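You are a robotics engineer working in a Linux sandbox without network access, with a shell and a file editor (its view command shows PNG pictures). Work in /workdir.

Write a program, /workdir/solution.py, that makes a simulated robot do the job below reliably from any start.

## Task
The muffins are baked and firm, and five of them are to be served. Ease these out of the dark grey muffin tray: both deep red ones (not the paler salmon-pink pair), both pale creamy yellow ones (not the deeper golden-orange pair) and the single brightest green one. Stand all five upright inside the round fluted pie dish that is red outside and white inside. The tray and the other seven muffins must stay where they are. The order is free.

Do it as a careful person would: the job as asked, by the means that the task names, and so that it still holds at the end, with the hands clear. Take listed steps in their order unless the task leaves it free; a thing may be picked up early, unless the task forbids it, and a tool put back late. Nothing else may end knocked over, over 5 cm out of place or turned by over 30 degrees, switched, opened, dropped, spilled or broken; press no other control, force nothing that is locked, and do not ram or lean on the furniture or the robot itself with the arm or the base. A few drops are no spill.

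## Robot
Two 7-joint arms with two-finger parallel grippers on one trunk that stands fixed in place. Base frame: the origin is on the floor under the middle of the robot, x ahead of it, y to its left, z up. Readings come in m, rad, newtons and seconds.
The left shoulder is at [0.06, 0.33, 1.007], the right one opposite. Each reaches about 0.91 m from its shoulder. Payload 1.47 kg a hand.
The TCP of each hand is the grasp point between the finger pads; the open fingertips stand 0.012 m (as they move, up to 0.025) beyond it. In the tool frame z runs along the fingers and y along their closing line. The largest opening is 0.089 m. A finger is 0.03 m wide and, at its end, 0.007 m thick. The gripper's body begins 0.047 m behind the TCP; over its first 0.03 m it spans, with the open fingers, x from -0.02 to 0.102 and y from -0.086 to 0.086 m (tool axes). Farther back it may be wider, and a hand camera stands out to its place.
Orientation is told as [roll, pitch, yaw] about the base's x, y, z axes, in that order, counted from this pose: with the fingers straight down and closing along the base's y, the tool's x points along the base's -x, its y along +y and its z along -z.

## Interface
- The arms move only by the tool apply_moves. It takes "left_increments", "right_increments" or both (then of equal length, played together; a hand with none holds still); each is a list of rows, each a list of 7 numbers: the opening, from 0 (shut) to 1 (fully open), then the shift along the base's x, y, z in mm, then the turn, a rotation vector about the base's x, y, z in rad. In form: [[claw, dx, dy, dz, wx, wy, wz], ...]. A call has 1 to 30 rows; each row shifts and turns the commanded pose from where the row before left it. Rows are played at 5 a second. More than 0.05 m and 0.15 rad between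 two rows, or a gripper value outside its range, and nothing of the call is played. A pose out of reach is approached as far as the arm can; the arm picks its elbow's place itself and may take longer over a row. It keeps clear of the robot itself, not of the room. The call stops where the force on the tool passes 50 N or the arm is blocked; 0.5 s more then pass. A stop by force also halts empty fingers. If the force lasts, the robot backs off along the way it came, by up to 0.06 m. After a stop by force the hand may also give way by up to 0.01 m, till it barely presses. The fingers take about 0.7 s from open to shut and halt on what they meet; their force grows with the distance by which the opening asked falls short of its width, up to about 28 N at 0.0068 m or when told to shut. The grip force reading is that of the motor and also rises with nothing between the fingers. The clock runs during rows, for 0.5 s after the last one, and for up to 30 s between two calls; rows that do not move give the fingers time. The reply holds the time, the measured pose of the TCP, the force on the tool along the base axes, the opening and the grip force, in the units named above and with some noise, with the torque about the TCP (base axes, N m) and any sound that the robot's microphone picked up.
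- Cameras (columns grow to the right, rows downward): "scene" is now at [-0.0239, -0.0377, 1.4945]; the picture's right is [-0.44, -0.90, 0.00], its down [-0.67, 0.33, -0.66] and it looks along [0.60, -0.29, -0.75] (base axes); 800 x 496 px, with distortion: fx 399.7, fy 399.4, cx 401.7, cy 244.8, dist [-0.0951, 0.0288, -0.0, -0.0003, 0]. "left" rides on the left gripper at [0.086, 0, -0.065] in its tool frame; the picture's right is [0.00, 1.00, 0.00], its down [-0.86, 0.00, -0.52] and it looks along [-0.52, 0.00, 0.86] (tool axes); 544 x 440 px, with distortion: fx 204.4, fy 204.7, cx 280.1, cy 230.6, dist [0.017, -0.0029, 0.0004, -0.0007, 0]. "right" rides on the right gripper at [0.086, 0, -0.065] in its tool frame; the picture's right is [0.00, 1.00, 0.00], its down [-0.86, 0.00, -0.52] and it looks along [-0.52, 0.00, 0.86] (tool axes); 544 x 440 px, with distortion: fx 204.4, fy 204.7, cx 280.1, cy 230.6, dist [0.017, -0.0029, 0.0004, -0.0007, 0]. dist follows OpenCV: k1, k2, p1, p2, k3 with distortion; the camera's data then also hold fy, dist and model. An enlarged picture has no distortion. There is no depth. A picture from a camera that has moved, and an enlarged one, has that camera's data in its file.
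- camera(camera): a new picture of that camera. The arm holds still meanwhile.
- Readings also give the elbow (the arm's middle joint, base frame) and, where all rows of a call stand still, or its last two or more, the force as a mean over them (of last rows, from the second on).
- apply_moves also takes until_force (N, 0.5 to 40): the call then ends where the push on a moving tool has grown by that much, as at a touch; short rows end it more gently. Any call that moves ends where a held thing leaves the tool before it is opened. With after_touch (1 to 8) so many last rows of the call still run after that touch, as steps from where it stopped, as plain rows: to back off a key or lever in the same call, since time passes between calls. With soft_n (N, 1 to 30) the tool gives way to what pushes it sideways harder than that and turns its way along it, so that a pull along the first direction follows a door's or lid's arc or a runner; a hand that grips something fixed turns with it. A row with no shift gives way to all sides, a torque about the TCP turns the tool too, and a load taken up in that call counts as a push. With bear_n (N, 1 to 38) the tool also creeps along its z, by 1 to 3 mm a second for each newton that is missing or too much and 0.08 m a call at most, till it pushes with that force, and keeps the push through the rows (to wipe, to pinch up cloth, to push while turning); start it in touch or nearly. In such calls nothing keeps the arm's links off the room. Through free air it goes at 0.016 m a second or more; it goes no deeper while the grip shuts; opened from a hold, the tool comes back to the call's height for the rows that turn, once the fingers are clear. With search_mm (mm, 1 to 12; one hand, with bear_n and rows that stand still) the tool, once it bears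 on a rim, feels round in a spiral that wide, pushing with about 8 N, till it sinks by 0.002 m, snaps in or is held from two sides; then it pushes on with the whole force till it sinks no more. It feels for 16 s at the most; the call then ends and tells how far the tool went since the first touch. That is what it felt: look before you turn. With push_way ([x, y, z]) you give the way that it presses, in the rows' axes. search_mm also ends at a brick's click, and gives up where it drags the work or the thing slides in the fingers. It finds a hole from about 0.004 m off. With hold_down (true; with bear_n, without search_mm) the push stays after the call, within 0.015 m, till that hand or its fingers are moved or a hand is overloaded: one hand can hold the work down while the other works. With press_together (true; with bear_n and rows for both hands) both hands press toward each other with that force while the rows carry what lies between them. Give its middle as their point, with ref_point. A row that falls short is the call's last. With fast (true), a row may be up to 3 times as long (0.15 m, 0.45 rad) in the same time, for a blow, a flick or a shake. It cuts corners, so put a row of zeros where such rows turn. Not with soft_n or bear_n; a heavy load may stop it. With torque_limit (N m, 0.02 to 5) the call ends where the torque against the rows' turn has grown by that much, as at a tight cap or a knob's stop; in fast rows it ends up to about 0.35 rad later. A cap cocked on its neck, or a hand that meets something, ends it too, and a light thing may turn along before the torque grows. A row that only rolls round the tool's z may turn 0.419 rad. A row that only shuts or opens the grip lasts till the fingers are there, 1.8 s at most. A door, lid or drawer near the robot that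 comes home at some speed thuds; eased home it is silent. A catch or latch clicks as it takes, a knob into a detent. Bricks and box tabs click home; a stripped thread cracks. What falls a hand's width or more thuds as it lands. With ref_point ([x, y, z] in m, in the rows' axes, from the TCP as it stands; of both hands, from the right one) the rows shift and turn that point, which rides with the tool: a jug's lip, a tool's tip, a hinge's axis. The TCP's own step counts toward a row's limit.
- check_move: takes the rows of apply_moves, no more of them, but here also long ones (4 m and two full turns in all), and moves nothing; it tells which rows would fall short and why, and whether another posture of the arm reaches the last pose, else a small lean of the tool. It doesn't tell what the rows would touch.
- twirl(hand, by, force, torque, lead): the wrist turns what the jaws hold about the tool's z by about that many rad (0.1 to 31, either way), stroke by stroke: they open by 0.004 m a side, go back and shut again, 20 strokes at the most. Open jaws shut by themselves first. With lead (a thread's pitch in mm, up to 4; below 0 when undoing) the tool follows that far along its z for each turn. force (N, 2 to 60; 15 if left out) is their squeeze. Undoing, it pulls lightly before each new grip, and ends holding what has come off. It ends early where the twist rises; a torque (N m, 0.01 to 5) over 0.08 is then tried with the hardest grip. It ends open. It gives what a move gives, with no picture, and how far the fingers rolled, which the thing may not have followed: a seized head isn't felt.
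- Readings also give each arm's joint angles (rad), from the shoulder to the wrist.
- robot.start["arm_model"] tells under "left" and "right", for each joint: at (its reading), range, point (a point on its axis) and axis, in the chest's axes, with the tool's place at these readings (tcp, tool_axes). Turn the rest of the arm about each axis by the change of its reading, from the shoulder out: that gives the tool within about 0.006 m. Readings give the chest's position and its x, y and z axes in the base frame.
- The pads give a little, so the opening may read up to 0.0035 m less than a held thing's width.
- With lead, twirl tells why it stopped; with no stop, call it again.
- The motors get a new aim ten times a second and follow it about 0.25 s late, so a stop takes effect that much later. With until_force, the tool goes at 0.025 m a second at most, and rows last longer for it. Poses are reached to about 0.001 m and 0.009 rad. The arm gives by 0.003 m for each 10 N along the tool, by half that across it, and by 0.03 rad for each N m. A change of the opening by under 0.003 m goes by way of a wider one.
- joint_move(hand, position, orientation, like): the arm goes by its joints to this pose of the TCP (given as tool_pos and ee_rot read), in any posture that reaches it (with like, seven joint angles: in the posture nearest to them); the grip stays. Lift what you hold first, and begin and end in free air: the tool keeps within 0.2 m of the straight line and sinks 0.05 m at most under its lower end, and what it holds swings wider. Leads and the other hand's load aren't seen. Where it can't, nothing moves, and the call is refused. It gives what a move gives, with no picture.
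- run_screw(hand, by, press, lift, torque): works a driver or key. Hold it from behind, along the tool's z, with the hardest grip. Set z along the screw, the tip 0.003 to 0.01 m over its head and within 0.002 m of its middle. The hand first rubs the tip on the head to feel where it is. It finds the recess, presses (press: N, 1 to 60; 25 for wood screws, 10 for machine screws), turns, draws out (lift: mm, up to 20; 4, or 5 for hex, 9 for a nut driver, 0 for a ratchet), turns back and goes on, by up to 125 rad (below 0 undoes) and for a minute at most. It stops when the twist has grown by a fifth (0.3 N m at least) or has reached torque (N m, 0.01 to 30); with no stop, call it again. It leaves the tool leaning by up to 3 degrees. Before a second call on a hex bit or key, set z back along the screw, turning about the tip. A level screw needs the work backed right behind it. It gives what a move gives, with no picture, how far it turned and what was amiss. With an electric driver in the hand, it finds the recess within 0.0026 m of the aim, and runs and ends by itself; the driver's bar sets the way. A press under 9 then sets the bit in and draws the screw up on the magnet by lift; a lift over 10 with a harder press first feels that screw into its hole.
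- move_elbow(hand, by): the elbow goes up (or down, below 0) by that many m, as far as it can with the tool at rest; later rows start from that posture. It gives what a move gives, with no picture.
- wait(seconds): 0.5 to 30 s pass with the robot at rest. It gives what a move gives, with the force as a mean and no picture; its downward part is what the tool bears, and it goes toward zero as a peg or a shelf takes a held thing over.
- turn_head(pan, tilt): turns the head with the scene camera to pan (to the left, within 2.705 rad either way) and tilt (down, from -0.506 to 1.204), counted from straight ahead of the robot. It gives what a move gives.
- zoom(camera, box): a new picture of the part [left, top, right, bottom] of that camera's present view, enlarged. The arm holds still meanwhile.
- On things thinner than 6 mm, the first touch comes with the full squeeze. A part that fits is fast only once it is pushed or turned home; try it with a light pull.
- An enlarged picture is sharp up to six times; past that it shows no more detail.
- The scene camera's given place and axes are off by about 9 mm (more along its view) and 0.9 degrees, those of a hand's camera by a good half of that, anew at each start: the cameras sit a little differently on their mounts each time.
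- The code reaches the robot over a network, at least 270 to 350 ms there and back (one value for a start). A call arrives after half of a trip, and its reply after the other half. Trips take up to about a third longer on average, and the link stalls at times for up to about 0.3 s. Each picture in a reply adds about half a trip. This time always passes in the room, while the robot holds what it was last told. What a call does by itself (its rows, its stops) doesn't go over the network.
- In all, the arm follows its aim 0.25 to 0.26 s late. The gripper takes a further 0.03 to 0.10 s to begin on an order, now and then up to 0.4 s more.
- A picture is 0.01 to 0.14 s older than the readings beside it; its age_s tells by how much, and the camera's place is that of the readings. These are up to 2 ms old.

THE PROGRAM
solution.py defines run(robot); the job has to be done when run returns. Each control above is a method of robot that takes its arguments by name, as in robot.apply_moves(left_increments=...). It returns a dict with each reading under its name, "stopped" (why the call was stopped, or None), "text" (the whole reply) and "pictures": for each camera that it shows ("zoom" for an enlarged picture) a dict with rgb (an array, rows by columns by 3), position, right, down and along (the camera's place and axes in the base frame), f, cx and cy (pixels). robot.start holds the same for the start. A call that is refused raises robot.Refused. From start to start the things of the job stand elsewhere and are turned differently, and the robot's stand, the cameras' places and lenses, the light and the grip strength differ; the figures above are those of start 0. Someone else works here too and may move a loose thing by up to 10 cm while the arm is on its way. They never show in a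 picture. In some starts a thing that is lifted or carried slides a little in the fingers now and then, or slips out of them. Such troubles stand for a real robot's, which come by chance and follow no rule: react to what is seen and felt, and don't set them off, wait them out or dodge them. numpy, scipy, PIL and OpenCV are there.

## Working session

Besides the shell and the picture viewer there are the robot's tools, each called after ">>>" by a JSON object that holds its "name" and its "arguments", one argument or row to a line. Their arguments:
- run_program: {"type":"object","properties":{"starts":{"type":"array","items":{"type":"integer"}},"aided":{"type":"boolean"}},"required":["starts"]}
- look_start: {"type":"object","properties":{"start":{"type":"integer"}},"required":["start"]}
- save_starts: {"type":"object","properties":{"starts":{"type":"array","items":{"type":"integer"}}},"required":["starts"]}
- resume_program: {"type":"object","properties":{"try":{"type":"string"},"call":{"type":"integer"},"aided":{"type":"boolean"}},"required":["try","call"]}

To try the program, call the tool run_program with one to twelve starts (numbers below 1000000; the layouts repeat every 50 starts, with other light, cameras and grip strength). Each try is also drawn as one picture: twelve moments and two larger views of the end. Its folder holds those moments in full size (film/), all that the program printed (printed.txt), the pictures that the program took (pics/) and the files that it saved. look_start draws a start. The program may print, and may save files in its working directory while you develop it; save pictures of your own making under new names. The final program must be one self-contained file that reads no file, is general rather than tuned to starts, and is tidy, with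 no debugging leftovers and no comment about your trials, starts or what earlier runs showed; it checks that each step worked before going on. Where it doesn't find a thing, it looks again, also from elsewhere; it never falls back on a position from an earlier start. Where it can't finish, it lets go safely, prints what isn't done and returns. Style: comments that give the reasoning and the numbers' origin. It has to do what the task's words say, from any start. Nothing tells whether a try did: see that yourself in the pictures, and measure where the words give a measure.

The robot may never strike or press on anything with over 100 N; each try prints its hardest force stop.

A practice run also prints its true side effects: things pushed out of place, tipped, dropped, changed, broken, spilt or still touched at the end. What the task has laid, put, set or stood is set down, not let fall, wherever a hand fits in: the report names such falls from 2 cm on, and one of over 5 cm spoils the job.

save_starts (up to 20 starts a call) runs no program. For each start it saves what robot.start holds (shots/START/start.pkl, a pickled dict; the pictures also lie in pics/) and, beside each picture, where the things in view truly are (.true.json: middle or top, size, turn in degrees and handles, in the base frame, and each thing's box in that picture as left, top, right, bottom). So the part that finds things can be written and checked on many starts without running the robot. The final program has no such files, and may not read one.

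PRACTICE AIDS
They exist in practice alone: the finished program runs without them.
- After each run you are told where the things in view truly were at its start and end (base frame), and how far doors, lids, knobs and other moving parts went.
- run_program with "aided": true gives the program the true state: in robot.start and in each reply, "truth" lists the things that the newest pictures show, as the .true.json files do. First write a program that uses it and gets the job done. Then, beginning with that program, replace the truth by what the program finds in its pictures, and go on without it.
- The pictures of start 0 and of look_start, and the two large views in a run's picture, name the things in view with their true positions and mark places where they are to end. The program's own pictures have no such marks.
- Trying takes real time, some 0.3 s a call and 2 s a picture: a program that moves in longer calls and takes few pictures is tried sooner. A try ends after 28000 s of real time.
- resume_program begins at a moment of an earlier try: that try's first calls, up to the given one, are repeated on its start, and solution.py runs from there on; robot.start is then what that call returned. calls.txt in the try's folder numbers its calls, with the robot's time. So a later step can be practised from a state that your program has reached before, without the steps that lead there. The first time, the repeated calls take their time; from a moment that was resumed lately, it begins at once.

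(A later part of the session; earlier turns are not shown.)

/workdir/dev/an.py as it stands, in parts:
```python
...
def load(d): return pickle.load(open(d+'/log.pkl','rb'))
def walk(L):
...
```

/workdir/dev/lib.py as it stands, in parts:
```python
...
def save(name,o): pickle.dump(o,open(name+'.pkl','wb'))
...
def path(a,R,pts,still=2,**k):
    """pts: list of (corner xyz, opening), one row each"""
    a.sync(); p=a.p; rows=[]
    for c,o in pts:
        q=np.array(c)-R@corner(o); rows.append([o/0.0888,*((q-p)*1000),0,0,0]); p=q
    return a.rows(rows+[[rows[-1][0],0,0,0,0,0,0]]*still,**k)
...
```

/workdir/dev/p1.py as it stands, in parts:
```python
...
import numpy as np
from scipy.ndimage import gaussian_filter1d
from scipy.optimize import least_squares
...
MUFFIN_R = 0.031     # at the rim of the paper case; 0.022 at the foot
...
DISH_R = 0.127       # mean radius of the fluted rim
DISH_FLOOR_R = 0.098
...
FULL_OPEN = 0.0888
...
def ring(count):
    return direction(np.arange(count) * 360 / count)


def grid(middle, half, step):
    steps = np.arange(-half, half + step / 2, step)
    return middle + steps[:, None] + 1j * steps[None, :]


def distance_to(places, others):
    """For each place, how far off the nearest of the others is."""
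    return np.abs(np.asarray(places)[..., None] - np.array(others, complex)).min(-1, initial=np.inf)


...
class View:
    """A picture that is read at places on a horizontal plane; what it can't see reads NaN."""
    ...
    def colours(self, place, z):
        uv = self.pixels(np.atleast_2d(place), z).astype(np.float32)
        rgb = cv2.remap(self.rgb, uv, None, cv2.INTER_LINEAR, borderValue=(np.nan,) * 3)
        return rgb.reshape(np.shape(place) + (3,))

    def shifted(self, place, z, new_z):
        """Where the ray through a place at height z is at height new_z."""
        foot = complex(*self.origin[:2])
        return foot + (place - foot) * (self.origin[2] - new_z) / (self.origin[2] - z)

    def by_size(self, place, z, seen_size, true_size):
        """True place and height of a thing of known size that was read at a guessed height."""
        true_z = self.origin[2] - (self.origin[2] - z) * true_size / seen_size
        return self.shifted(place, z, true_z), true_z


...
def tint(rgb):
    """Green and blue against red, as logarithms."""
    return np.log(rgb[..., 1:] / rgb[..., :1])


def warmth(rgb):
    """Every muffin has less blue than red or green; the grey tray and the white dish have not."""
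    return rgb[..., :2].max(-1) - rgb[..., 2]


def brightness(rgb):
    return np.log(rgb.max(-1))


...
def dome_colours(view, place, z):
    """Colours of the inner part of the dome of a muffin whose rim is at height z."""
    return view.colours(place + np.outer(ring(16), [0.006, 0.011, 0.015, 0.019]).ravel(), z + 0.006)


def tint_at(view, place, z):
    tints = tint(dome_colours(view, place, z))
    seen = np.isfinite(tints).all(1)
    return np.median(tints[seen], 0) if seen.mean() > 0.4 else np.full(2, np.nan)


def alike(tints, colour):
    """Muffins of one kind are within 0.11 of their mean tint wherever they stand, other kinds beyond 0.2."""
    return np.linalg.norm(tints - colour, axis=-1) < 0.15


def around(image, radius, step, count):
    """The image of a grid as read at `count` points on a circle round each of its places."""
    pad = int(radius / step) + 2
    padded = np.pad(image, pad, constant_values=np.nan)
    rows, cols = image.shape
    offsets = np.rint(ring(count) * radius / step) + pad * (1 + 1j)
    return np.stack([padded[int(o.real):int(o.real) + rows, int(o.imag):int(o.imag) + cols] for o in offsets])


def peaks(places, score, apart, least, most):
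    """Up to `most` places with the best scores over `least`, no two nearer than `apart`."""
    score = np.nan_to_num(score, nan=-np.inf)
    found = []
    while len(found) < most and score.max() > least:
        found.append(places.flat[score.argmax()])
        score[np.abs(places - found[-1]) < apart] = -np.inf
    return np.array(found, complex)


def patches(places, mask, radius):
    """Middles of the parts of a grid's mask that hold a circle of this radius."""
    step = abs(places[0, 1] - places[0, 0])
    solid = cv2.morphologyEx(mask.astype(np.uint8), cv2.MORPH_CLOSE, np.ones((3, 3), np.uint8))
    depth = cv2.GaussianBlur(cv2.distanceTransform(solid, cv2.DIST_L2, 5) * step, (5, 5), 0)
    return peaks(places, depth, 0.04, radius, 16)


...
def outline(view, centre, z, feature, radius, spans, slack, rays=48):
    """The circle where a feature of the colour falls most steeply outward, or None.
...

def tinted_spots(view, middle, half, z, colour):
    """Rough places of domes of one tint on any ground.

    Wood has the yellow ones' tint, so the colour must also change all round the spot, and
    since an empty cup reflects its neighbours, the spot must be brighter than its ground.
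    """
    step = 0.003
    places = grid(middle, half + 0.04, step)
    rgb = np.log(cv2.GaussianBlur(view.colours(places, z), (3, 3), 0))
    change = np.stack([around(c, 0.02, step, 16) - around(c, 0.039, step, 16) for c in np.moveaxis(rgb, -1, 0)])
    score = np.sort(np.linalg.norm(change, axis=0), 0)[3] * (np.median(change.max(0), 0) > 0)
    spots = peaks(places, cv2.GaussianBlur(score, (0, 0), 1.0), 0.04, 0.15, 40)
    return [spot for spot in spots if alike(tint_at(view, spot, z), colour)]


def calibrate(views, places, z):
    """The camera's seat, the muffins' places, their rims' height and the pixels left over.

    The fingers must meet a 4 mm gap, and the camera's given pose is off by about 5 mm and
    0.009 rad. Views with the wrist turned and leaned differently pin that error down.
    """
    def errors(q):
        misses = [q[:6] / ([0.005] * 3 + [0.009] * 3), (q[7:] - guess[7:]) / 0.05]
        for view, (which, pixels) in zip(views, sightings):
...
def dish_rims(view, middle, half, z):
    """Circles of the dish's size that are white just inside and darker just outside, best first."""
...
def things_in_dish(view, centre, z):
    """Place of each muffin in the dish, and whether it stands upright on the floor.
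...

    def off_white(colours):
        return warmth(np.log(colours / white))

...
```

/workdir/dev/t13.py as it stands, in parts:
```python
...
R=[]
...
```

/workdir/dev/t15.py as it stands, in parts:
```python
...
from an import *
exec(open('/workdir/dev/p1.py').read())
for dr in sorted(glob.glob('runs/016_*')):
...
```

```bash
cd /workdir; python - <<'E'
s=open('dev/p1.py').read()
b=s.index('def calibrate')
s=s[:b]+'''def stray_muffin(views, guess, z, colour):
    """Place and rim height of a roughly upright muffin near the guess, from two views, or None."""
    def like(dome):
        return lambda rgb: -np.linalg.norm(np.log(rgb / dome), axis=-1)

    levels = z + np.arange(-0.04, 0.045, 0.001)  # from standing on the counter to on another muffin
    rays, features = [], []
    for view in views:
        spot = min(tinted_spots(view, guess, 0.04, z, colour), key=lambda s: abs(s - guess), default=None)
        if spot is None:
            return None
        features.append(like(np.nanmedian(dome_colours(view, spot, z), 0)))
        found = outline(view, spot, z, features[-1], MUFFIN_R, (0.015, 0.008), 0.003)
        rays.append(view.shifted(found.centre if found else spot, z, levels))
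    k = np.abs(rays[0] - rays[1]).argmin()
    place = (rays[0][k] + rays[1][k]) / 2
    if abs(rays[0][k] - rays[1][k]) < 0.005 and all(
            standing_muffin(view, place, levels[k], feature) for view, feature in zip(views, features)):
        return place, levels[k]


'''+s[b:]
s=s.replace('''    """Muffins of one kind are within 0.11 of their mean tint wherever they stand, other kinds beyond 0.2."""''','''    """Muffins of one kind stay within 0.11 of their mean tint, wherever they stand."""''')
open('dev/p1.py','w').write(s)
E
cat > dev/t16.py <<'E'
import sys,glob,time,collections; sys.path.insert(0,'/workdir/dev')
from an import *
exec(open('/workdir/dev/p1.py').read())
REC=[]
_sm=standing_muffin
def standing_muffin(view,guess,z,feature):
    f=outline(view, guess, z, feature, MUFFIN_R, (0.012, 0.006), 0.002)
    REC.append('z%.3f r%.4f on%.2f/%.2f tex%.3f'%(z,f.radius,f.on,f.seen,np.nanstd(brightness(dome_colours(view,f.centre,z)))) if f else None); return _sm(view,guess,z,feature)
for dr in sorted(glob.glob('runs/016_*')):
    L=load(dr)
    if 'state' not in L[0]: continue
    st=L[0]['state']; cols={k:st['tints'][c].mean(0) for k,c in st['wanted'].items()}; zz=st['top']-0.0015
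    T=[d for d in L if isinstance(d.get('tag'),tuple)]; done=set()
    for i in range(0,len(T),3):
        _,name,c=T[i]['tag']; key=(name,tuple(np.round(c,2)))
        if key in done: continue
        done.add(key)
        vs=[View(T[i+j]['pictures']['right'],st['mount'],FULL_OPEN) for j in (0,2)]
        REC.clear(); r=stray_muffin(vs,complex(*c[:2])+0.008,zz,cols[name.split()[-2]])
        print(dr[-2:],name[:3],c[2],r and 'err %.0f dz %.0f'%(abs(r[0]-complex(*c[:2]))*1000,(r[1]-c[2]-0.008)*1000),REC)
E
python dev/t16.py
```

```text
24 bri 0.965 None []
24 yel 0.965 err 1 dz -4 ['z0.969 r0.0285 on0.73/1.00 tex0.043', 'z0.969 r0.0302 on0.67/1.00 tex0.092']
24 yel 0.974 None []
24 red 0.965 None ['z0.977 r0.0320 on0.50/1.00 tex0.243']
24 red 0.996 None []
25 bri 0.958 None []
25 yel 0.958 None []
25 yel 0.974 None ['z0.974 r0.0312 on0.52/1.00 tex0.154']
25 red 0.965 None []
25 red 1.008 err 3 dz 0 ['z1.016 r0.0294 on0.77/0.92 tex0.071', 'z1.016 r0.0304 on0.58/0.85 tex0.098']
26 bri 0.958 None []
26 yel 0.965 None []
26 yel 0.963 None []
26 red 0.975 None []
26 red 1.0 None []
29 bri 0.972 None []
29 yel 0.967 None []
29 yel 0.966 None []
29 red 0.965 err 7 dz -16 ['z0.957 r0.0314 on0.60/1.00 tex0.067', 'z0.957 r0.0326 on0.79/1.00 tex0.090']
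29 red 0.996 None ['z0.999 r0.0267 on0.69/1.00 tex0.172']
38 bri 0.965 None []
38 yel 0.965 None []
38 yel 0.967 None []
38 red 0.97 None []
38 red 0.996 None []
```

```bash
cd /workdir; cat > dev/t17.py <<'E'
import sys,glob,time,collections; sys.path.insert(0,'/workdir/dev')
from an import *
from PIL import Image, ImageDraw
exec(open('/workdir/dev/p1.py').read())
tiles=[]
for dr in sorted(glob.glob('runs/016_*')):
    L=load(dr)
    if 'state' not in L[0]: continue
    st=L[0]['state']; cols={k:st['tints'][c].mean(0) for k,c in st['wanted'].items()}; zz=st['top']-0.0015
    T=[d for d in L if isinstance(d.get('tag'),tuple)]; done=set()
    for i in range(0,len(T),3):
        _,name,c=T[i]['tag']; key=(name,tuple(np.round(c,2)))
        if key in done or c[2] not in(0.965,1.008): continue
        done.add(key); g=complex(*c[:2]); col=cols[name.split()[-2]]
        for j in (0,2):
            v=View(T[i+j]['pictures']['right'],st['mount'],FULL_OPEN)
            P=g-np.linspace(-.07,.07,175)[:,None]-1j*np.linspace(-.07,.07,175)[None,:]
            im=Image.fromarray(np.clip(np.nan_to_num(v.colours(P,zz))*1.2,0,255).astype(np.uint8)); D=ImageDraw.Draw(im)
            px=lambda p:(87.5-(p-g).imag*1250,87.5-(p-g).real*1250)
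            tr=v.shifted(g,c[2]+0.008,zz); D.text((2,2),'%s %s d%.2f'%(dr[-2:],name[:3],np.linalg.norm(tint_at(v,tr,zz)-col)),fill=(255,255,0))
            for s in tinted_spots(v,g,0.04,zz,col):
                x,y=px(s); D.ellipse([x-2,y-2,x+2,y+2],fill=(0,0,255))
                dome=np.nanmedian(dome_colours(v,s,zz),0)
                f=outline(v,s,zz,lambda rgb:-np.linalg.norm(np.log(rgb/dome),axis=-1),MUFFIN_R,(0.015,0.008),0.003)
                if f: x,y=px(f.centre); r=f.radius*1250; D.ellipse([x-r,y-r,x+r,y+r],outline=(0,255,255))
            tiles.append(np.array(im))
n=8; tiles+= [np.zeros_like(tiles[0])]*(-len(tiles)%n)
Image.fromarray(np.vstack([np.hstack(tiles[i:i+n]) for i in range(0,len(tiles),n)])).save('dev/m.png')
E
python dev/t17.py
```

```text
(no output)
```

View /workdir/dev/m.png

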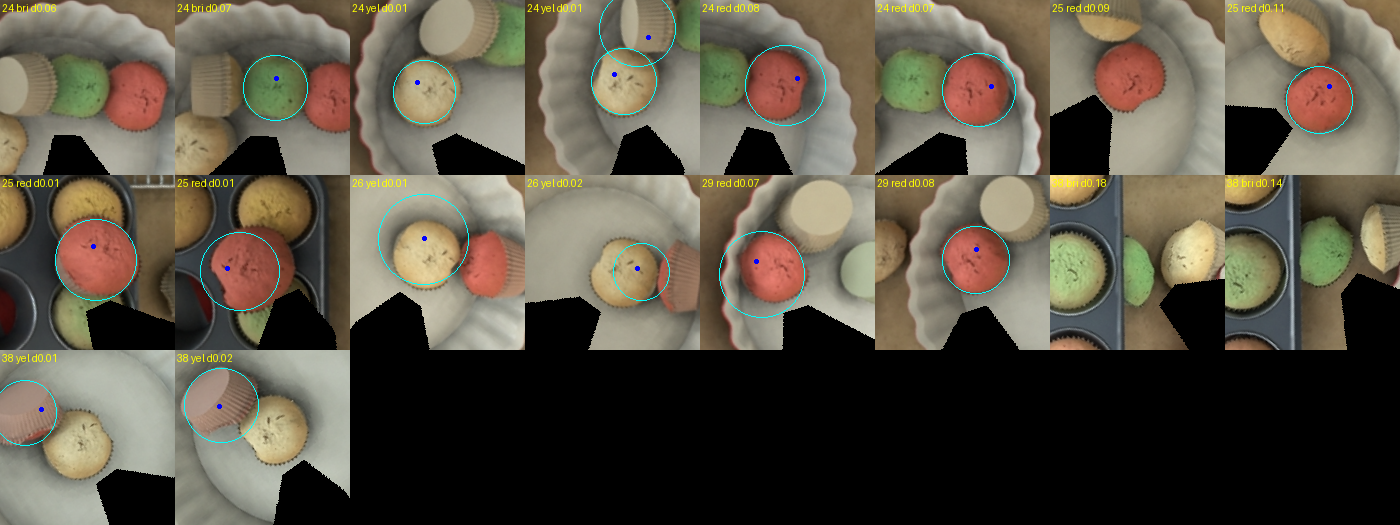

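```bash
cd /workdir; python - <<'E'
s=open('dev/p1.py').read()
a=s.index('def tinted_spots'); b=s.index('def calibrate')
s=s[:a]+'''def roundness(view, places, z, colour):
    """How clearly, from 0 to 1, a muffin of this tint has its rim at height z round each place of a grid.

    The tint alone won't do: wood has the yellow ones' tint and an empty cup mirrors a
    muffin's. So the dome must be bright too, and the colour must change all round it.
    """
    step = abs(places[0, 1] - places[0, 0])
    rgb = view.colours(places, z)
    logs = np.log(rgb)
    change = around(logs, MUFFIN_R - 0.005, step, 24) - around(logs, MUFFIN_R + 0.004, step, 24)
    edge = np.minimum(np.linalg.norm(change, axis=-1) / 0.3, 1)
    dome = cv2.GaussianBlur(rgb, (9, 9), 3)
    fits = alike(tint(dome), colour) & (dome.max(-1) > 0.8 * np.nanmedian(view.rgb))
    return fits * np.nansum(edge, 0) / np.maximum(np.isfinite(edge).sum(0), 20)


def stray_muffin(views, middle, z, colour, known):
    """Place and rim height of a roughly upright muffin on which two views agree, or None."""
    places = grid(middle, 0.19, 0.0025)
    levels = z + np.arange(-0.035, 0.04, 0.005)  # from standing on the counter to on the tray's top
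    scores = np.array([cv2.GaussianBlur(np.minimum(*(roundness(view, places, level, colour) for view in views)), (5, 5), 0)
                       for level in levels])
    scores[:, distance_to(places, known) < 0.025] = 0
    k, i, j = np.unravel_index(scores.argmax(), scores.shape)
    global SCORE; SCORE = scores.max()
    if scores.max() > 0.3:
        return places[i, j], levels[k]


'''+s[b:]
a=s.index('def around'); b=s.index('def peaks')
s=s[:a]+'''def around(image, radius, step, count):
    """The image of a grid as read at `count` points on a circle round each of its places."""
    pad = int(radius / step) + 2
    padded = cv2.copyMakeBorder(image, pad, pad, pad, pad, cv2.BORDER_CONSTANT, value=(np.nan,) * 3)
    rows, cols = image.shape[:2]
    offsets = np.rint(ring(count) * radius / step) + pad * (1 + 1j)
    return np.stack([padded[int(o.real):int(o.real) + rows, int(o.imag):int(o.imag) + cols] for o in offsets])


'''+s[b:]
open('dev/p1.py','w').write(s)
E
cat > dev/t16.py <<'E'
import sys,glob,time,collections; sys.path.insert(0,'/workdir/dev')
from an import *
exec(open('/workdir/dev/p1.py').read())
for dr in sorted(glob.glob('runs/016_*')):
    L=load(dr)
    if 'state' not in L[0]: continue
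    st=L[0]['state']; cols={k:st['tints'][c].mean(0) for k,c in st['wanted'].items()}; zz=st['top']-0.0015
    T=[d for d in L if isinstance(d.get('tag'),tuple)]; done=set()
    others=[st['cups'][k] for k in range(12) if k not in sum(st['wanted'].values(),[])]
    for i in range(0,len(T),3):
        _,name,c=T[i]['tag']; key=(name,tuple(np.round(c,2)))
        if key in done: continue
        done.add(key); g=complex(*c[:2])
        M=[t for t in T[i]['truth']+T[i+2]['truth'] if t['name'].endswith('muffin')]
        known=others+[complex(*t['centre'][:2]) for t in M if t['name']==name and abs(complex(*t['centre'][:2])-g)>0.02]
        vs=[View(T[i+j]['pictures']['right'],st['mount'],FULL_OPEN) for j in (0,2)]
        t0=time.time(); r=stray_muffin(vs,g+0.03,zz,cols[name.split()[-2]],known)
        m=r and min(M,key=lambda t:abs(complex(*t['centre'][:2])-r[0]))
        print(dr[-2:],name[:3],c[2],'score %.2f'%SCORE,r and 'err %.0f dz %.0f'%(abs(r[0]-g)*1000,(r[1]-c[2]-0.008)*1000),m and (m['name'][:3],round(abs(complex(*m['centre'][:2])-r[0]),3)),'%.1fs'%(time.time()-t0))
E
python dev/t16.py
```

```text
24 bri 0.965 score 0.91 err 6 dz 7 ('bri', np.float64(0.006)) 2.1s
24 yel 0.965 score 0.98 err 4 dz -8 ('yel', np.float64(0.004)) 2.0s
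24 yel 0.974 score 0.82 err 6 dz 13 ('yel', np.float64(0.006)) 2.0s
24 red 0.965 score 0.99 err 2 dz -3 ('red', np.float64(0.002)) 2.0s
24 red 0.996 score 0.00 None None 2.1s
25 bri 0.958 score 0.00 None None 2.1s
25 yel 0.958 score 0.92 err 4 dz 0 ('yel', np.float64(0.004)) 2.2s
25 yel 0.974 score 0.80 err 124 dz 4 ('yel', np.float64(0.124)) 2.1s
25 red 0.965 score 0.98 err 0 dz -7 ('red', np.float64(0.0)) 2.3s
25 red 1.008 score 0.98 err 0 dz 0 ('red', np.float64(0.0)) 2.0s
26 bri 0.958 score 0.00 None None 1.9s
26 yel 0.965 score 0.96 err 4 dz -3 ('yel', np.float64(0.004)) 1.8s
26 yel 0.963 score 0.87 err 13 dz 4 ('yel', np.float64(0.013)) 1.9s
26 red 0.975 score 0.00 None None 1.7s
26 red 1.0 score 0.00 None None 1.7s
29 bri 0.972 score 0.00 None None 1.8s
29 yel 0.967 score 0.88 err 10 dz 1 ('yel', np.float64(0.01)) 1.8s
29 yel 0.966 score 0.90 err 4 dz 2 ('yel', np.float64(0.004)) 1.8s
29 red 0.965 score 0.99 err 2 dz -7 ('red', np.float64(0.002)) 1.8s
29 red 0.996 score 0.99 err 3 dz -3 ('red', np.float64(0.003)) 1.8s
38 bri 0.965 score 0.87 err 3 dz 14 ('bri', np.float64(0.003)) 1.9s
38 yel 0.965 score 0.95 err 6 dz -6 ('yel', np.float64(0.006)) 1.8s
38 yel 0.967 score 0.93 err 8 dz -3 ('yel', np.float64(0.008)) 1.9s
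38 red 0.97 score 0.00 None None 1.8s
38 red 0.996 score 0.99 err 3 dz 3 ('red', np.float64(0.003)) 1.8s
```

```bash
cd /workdir; python - <<'E'
s=open('dev/p1.py').read()
a=s.index('    scores = np.array([cv2.GaussianBlur(np.minimum'); b=s.index('    scores[:, distance_to')
s=s[:a]+'''    scores = [np.minimum(*(roundness(view, places, level, colour) for view in views)) for level in levels]
    scores = gaussian_filter(np.array(scores), 1.0, mode="nearest")
'''+s[b:]
s=s.replace('import gaussian_filter1d','import gaussian_filter, gaussian_filter1d')
open('dev/p1.py','w').write(s)
E
python dev/t16.py | grep -v None; cat > dev/t18.py <<'E'
import sys,glob,time,collections; sys.path.insert(0,'/workdir/dev')
from an import *
exec(open('/workdir/dev/p1.py').read())
for dr in sorted(glob.glob('runs/016_*')):
    L=load(dr)
    if 'state' not in L[0]: continue
    st=L[0]['state']; cols={k:st['tints'][c].mean(0) for k,c in st['wanted'].items()}; zz=st['top']-0.0015
    T=[d for d in L if d.get('tag')=='search']
    known=[complex(*t['centre'][:2]) for d in T for t in d['truth'] if t['name'].endswith('muffin')]
    vs=[View(d['pictures']['right'],st['mount'],FULL_OPEN) for d in T]; o=[]
    for a,b in zip(vs,vs[1:]):
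        for k,col in cols.items():
            r=stray_muffin([a,b],complex(*(a.origin+b.origin)[:2]/2),zz,col,known); o.append('%s %.2f %s'%(k[0],SCORE,r and np.round(r[0],2)))
    print(dr[-2:],o)
E
python dev/t18.py
```

```text
24 bri 0.965 score 0.89 err 4 dz 7 ('bri', np.float64(0.004)) 2.2s
24 yel 0.965 score 0.97 err 4 dz -8 ('yel', np.float64(0.004)) 2.1s
24 yel 0.974 score 0.79 err 6 dz 18 ('yel', np.float64(0.006)) 2.1s
24 red 0.965 score 0.99 err 2 dz -3 ('red', np.float64(0.002)) 2.1s
25 yel 0.958 score 0.89 err 0 dz -5 ('yel', np.float64(0.0)) 2.1s
25 yel 0.974 score 0.79 err 122 dz 4 ('yel', np.float64(0.122)) 2.1s
25 red 0.965 score 0.97 err 0 dz -7 ('red', np.float64(0.0)) 2.2s
25 red 1.008 score 0.96 err 2 dz 0 ('red', np.float64(0.002)) 2.0s
26 yel 0.965 score 0.95 err 0 dz -8 ('yel', np.float64(0.0)) 2.0s
26 yel 0.963 score 0.85 err 13 dz 4 ('yel', np.float64(0.013)) 2.0s
29 yel 0.967 score 0.85 err 11 dz 1 ('yel', np.float64(0.011)) 1.9s
29 yel 0.966 score 0.88 err 4 dz 2 ('yel', np.float64(0.004)) 1.8s
29 red 0.965 score 0.98 err 4 dz -2 ('red', np.float64(0.004)) 1.8s
29 red 0.996 score 0.97 err 4 dz -3 ('red', np.float64(0.004)) 1.9s
38 bri 0.965 score 0.75 err 5 dz 9 ('bri', np.float64(0.005)) 1.9s
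38 yel 0.965 score 0.94 err 4 dz -11 ('yel', np.float64(0.004)) 1.7s
38 yel 0.967 score 0.92 err 10 dz -13 ('yel', np.float64(0.01)) 2.0s
38 red 0.996 score 0.97 err 3 dz 3 ('red', np.float64(0.003)) 1.9s
24 ['r 0.00 None', 'y 0.78 (0.68-0.4j)', 'g 0.00 None', 'r 0.63 (0.56-0.63j)', 'y 0.78 (0.66-0.57j)', 'g 0.05 None']
25 ['r 0.00 None', 'y 0.79 (0.65-0.45j)', 'g 0.00 None', 'r 0.48 (0.49-0.81j)', 'y 0.73 (0.63-0.7j)', 'g 0.00 None']
26 ['r 0.00 None', 'y 0.78 (0.69-0.51j)', 'g 0.00 None', 'r 0.64 (0.51-0.75j)', 'y 0.74 (0.67-0.53j)', 'g 0.00 None']
29 ['r 0.40 (0.52-0.25j)', 'y 0.76 (0.67-0.39j)', 'g 0.00 None', 'r 0.63 (0.52-0.52j)', 'y 0.76 (0.5-0.38j)', 'g 0.00 None']
38 ['r 0.35 (0.54-0.11j)', 'y 0.79 (0.67-0.24j)', 'g 0.00 None', 'r 0.00 None', 'y 0.76 (0.5-0.22j)', 'g 0.00 None']
```

```bash
cd /workdir; python - <<'E'
s=open('dev/p1.py').read()
a=s.index('def standing_muffin'); b=s.index('def roundness')
s=s[:a]+'''def standing_muffin(view, guess, z):
    """Exact place of a muffin that stands upright with its rim at height z, or None.

    Its edge shows by warmth on white and by brightness on darker ground; the slack allows
    for the fingers' dents. One on its side is not round, one 25 mm too high looks 4 mm
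    too large, and an upturned one shows smooth paper where a dome's crust varies by 4 % or more.
    """
    for feature in (lambda rgb: warmth(np.log(rgb)), brightness):
        found = outline(view, guess, z, feature, MUFFIN_R, (0.012, 0.006), 0.002)
        if (found and found.on > max(0.35, 0.62 * found.seen) and abs(found.radius - MUFFIN_R) < 0.003
                and abs(found.centre - guess) < 0.015):
            crust = brightness(view.colours(grid(found.centre, 0.01, 0.002), z + 0.01))
            return found.centre if np.std(crust) > 0.018 else None


'''+s[b:]
s=s.replace("MUFFIN_R - 0.005, step, 24) - around(logs, MUFFIN_R + 0.004","MUFFIN_R - 0.006, step, 24) - around(logs, MUFFIN_R + 0.003")
a=s.index('\n    def off_white'); 
s=s[:a]+'''    for guess in patches(places, within & (warmth(np.log(rgb / white)) > 0.09), 0.012):
        place = standing_muffin(view, guess, z)
        yield place or guess, bool(place) and abs(place - centre) < DISH_FLOOR_R - 0.02
'''
open('dev/p1.py','w').write(s)
E
python dev/t13.py | grep -v 013_ ; python dev/t16.py | grep -v None | cut -c1-50 | paste - - -; python dev/t18.py | grep -o "y 0...."  | sort | tail -3
cat > dev/t19.py <<'E'
import sys,glob; sys.path.insert(0,'/workdir/dev')
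from an import *
exec(open('/workdir/dev/p1.py').read())
S=pickle.load(open('dev/states.pkl','rb')); R=[]; 
for dr,st in S.items():
    for i,d,l,c,m,t in walk(load(dr)):
        if d['call']=='camera' and 'standing' in d['who'][-1]:
            v=View(d['pictures']['right'],st['mount'],l['right_opening']); z=st['level']+0.0275; g=complex(*c[:2])
            p=standing_muffin(v,g,z); b=outline(v,g,z,brightness,MUFFIN_R,(0.012,0.006),0.002)
            if p is None: print(dr,i,None,m and m['centre'][2]); continue
            R.append((abs(p-b.centre),np.std(brightness(v.colours(grid(p,0.01,0.002),z+0.01))),abs(p-complex(*m['centre'][:2])) if m else 0))
print(len(R),np.percentile(R,[0,2,50,98,100],axis=0).round(4).T)
P=pickle.load(open('dev/dishpics.pkl','rb')); R=[]
for dr,k,pic,op,dish,T in P:
    v=View(pic,S[dr]['mount'],op); f=next(dish_rims(v,dish,0.2,0.985)); c,z=v.by_size(f.centre,0.985,f.radius,DISH_R)
    R+=[np.std(brightness(v.colours(grid(p,0.01,0.002),z-0.002))) for p,up in things_in_dish(v,c,z-0.012)]
print(np.percentile(R,[0,2,50,100]).round(3))
E
python dev/t19.py
```

```text
runs/017_start732 3 [('red', False), ('green', True)]
runs/017_start732 4 [('red', False), ('yellow', True), ('green', True)]
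runs/017_start732 5 [('red', False), ('yellow', True), ('red', True), ('green', True)]
red 173 [[0.023, 0.03, 0.069, 0.1, 0.114], [0.054, 0.06, 0.077, 0.105, 0.107], [0.056, 0.056, 0.061, 0.071, 0.072]]
yellow 201 [[0.001, 0.002, 0.015, 0.108, 0.11], [0.06, 0.063, 0.087, 0.116, 0.127], [0.045, 0.057, 0.062, 0.066, 0.069]]
green 126 [[0.026, 0.03, 0.043, 0.063, 0.066], [0.04, 0.041, 0.062, 0.086, 0.087], [0.053, 0.056, 0.06, 0.065, 0.07]]
runs/016_start24 4
    red False d0.08 tex0.071 r0.080 red 0.965 off 0.002
    yellow True d0.02 tex0.093 r0.061 yel 0.965 off 0.001
    green True d0.05 tex0.084 r0.055 bri 0.965 off 0.002
    yellow True d0.03 tex0.088 r0.071 yel 0.974 off 0.002
runs/016_start25 2
    red True d0.10 tex0.085 r0.048 red 0.965 off 0.001
    yellow False d0.18 tex0.136 r0.096 yel 0.974 off 0.005
runs/016_start26 2
    yellow True d0.00 tex0.084 r0.037 yel 0.965 off 0.000
    red False d0.28 tex0.096 r0.095 red 0.975 off 0.005
runs/016_start29 3
    red False d0.07 tex0.086 r0.079 red 0.965 off 0.001
    yellow False d0.09 tex0.005 r0.075 yel 0.966 off 0.002
    yellow False d0.17 tex0.052 r0.024 bri 0.972 off 0.006
runs/016_start38 2
    yellow True d0.01 tex0.112 r0.013 yel 0.965 off 0.001
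    yellow True d0.14 tex0.029 r0.065 red 0.97 off 0.001
24 bri 0.965 score 0.88 err 4 dz 7 ('bri', np.floa	24 yel 0.965 score 0.96 err 4 dz -8 ('yel', np.flo	24 yel 0.974 score 0.80 err 114 dz 3 ('bri', np.fl
24 red 0.965 score 0.98 err 0 dz 2 ('red', np.floa	25 yel 0.958 score 0.87 err 0 dz -5 ('yel', np.flo	25 yel 0.974 score 0.80 err 122 dz 4 ('yel', np.fl
25 red 0.965 score 0.96 err 0 dz -2 ('red', np.flo	25 red 1.008 score 0.95 err 2 dz 0 ('red', np.floa	26 yel 0.965 score 0.95 err 2 dz -3 ('yel', np.flo
26 yel 0.963 score 0.82 err 13 dz 4 ('yel', np.flo	29 yel 0.967 score 0.82 err 10 dz 1 ('yel', np.flo	29 yel 0.966 score 0.87 err 4 dz 2 ('yel', np.floa
29 red 0.965 score 0.98 err 4 dz -2 ('red', np.flo	29 red 0.996 score 0.96 err 0 dz 2 ('red', np.floa	38 bri 0.965 score 0.74 err 5 dz 9 ('bri', np.floa
38 yel 0.965 score 0.94 err 4 dz -6 ('yel', np.flo	38 yel 0.967 score 0.91 err 10 dz -13 ('yel', np.f	38 red 0.996 score 0.96 err 3 dz 3 ('red', np.floa
y 0.79 
y 0.79 
y 0.80 
runs/013_start17 81 None 0.988
runs/013_start17 89 None 0.988
runs/013_start17 97 None 0.988
runs/013_start17 105 None 0.988
runs/013_start17 113 None 0.988
runs/013_start17 123 None 0.988
runs/013_start17 131 None 0.988
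runs/013_start17 139 None 0.988
runs/013_start17 147 None 0.988
runs/013_start18 81 None 0.988
runs/013_start18 89 None 0.988
runs/013_start18 97 None 0.988
runs/013_start18 105 None 0.988
runs/013_start18 113 None 0.988
runs/013_start18 123 None 0.988
runs/013_start18 131 None 0.988
runs/013_start18 139 None 0.988
runs/013_start18 147 None 0.988
runs/013_start18 155 None 0.988
runs/013_start18 165 None 0.988
runs/013_start18 173 None 0.988
runs/013_start2 81 None 0.988
runs/013_start2 89 None 0.988
runs/013_start2 97 None 0.988
runs/013_start2 105 None 0.988
runs/013_start2 113 None 0.988
runs/013_start2 123 None 0.988
runs/013_start2 131 None 0.988
runs/013_start2 139 None 0.988
runs/013_start2 147 None 0.988
runs/013_start2 155 None 0.988
runs/013_start2 165 None 0.988
runs/013_start2 173 None 0.988
runs/013_start2 181 None 0.988
runs/013_start2 189 None 0.988
runs/013_start2 197 None 0.988
159 [[0.     0.     0.0005 0.0013 0.0015]
 [0.1021 0.1126 0.1489 0.2149 0.2459]
 [0.     0.     0.0009 0.0022 0.0031]]
[0.037 0.044 0.069 0.131]
```

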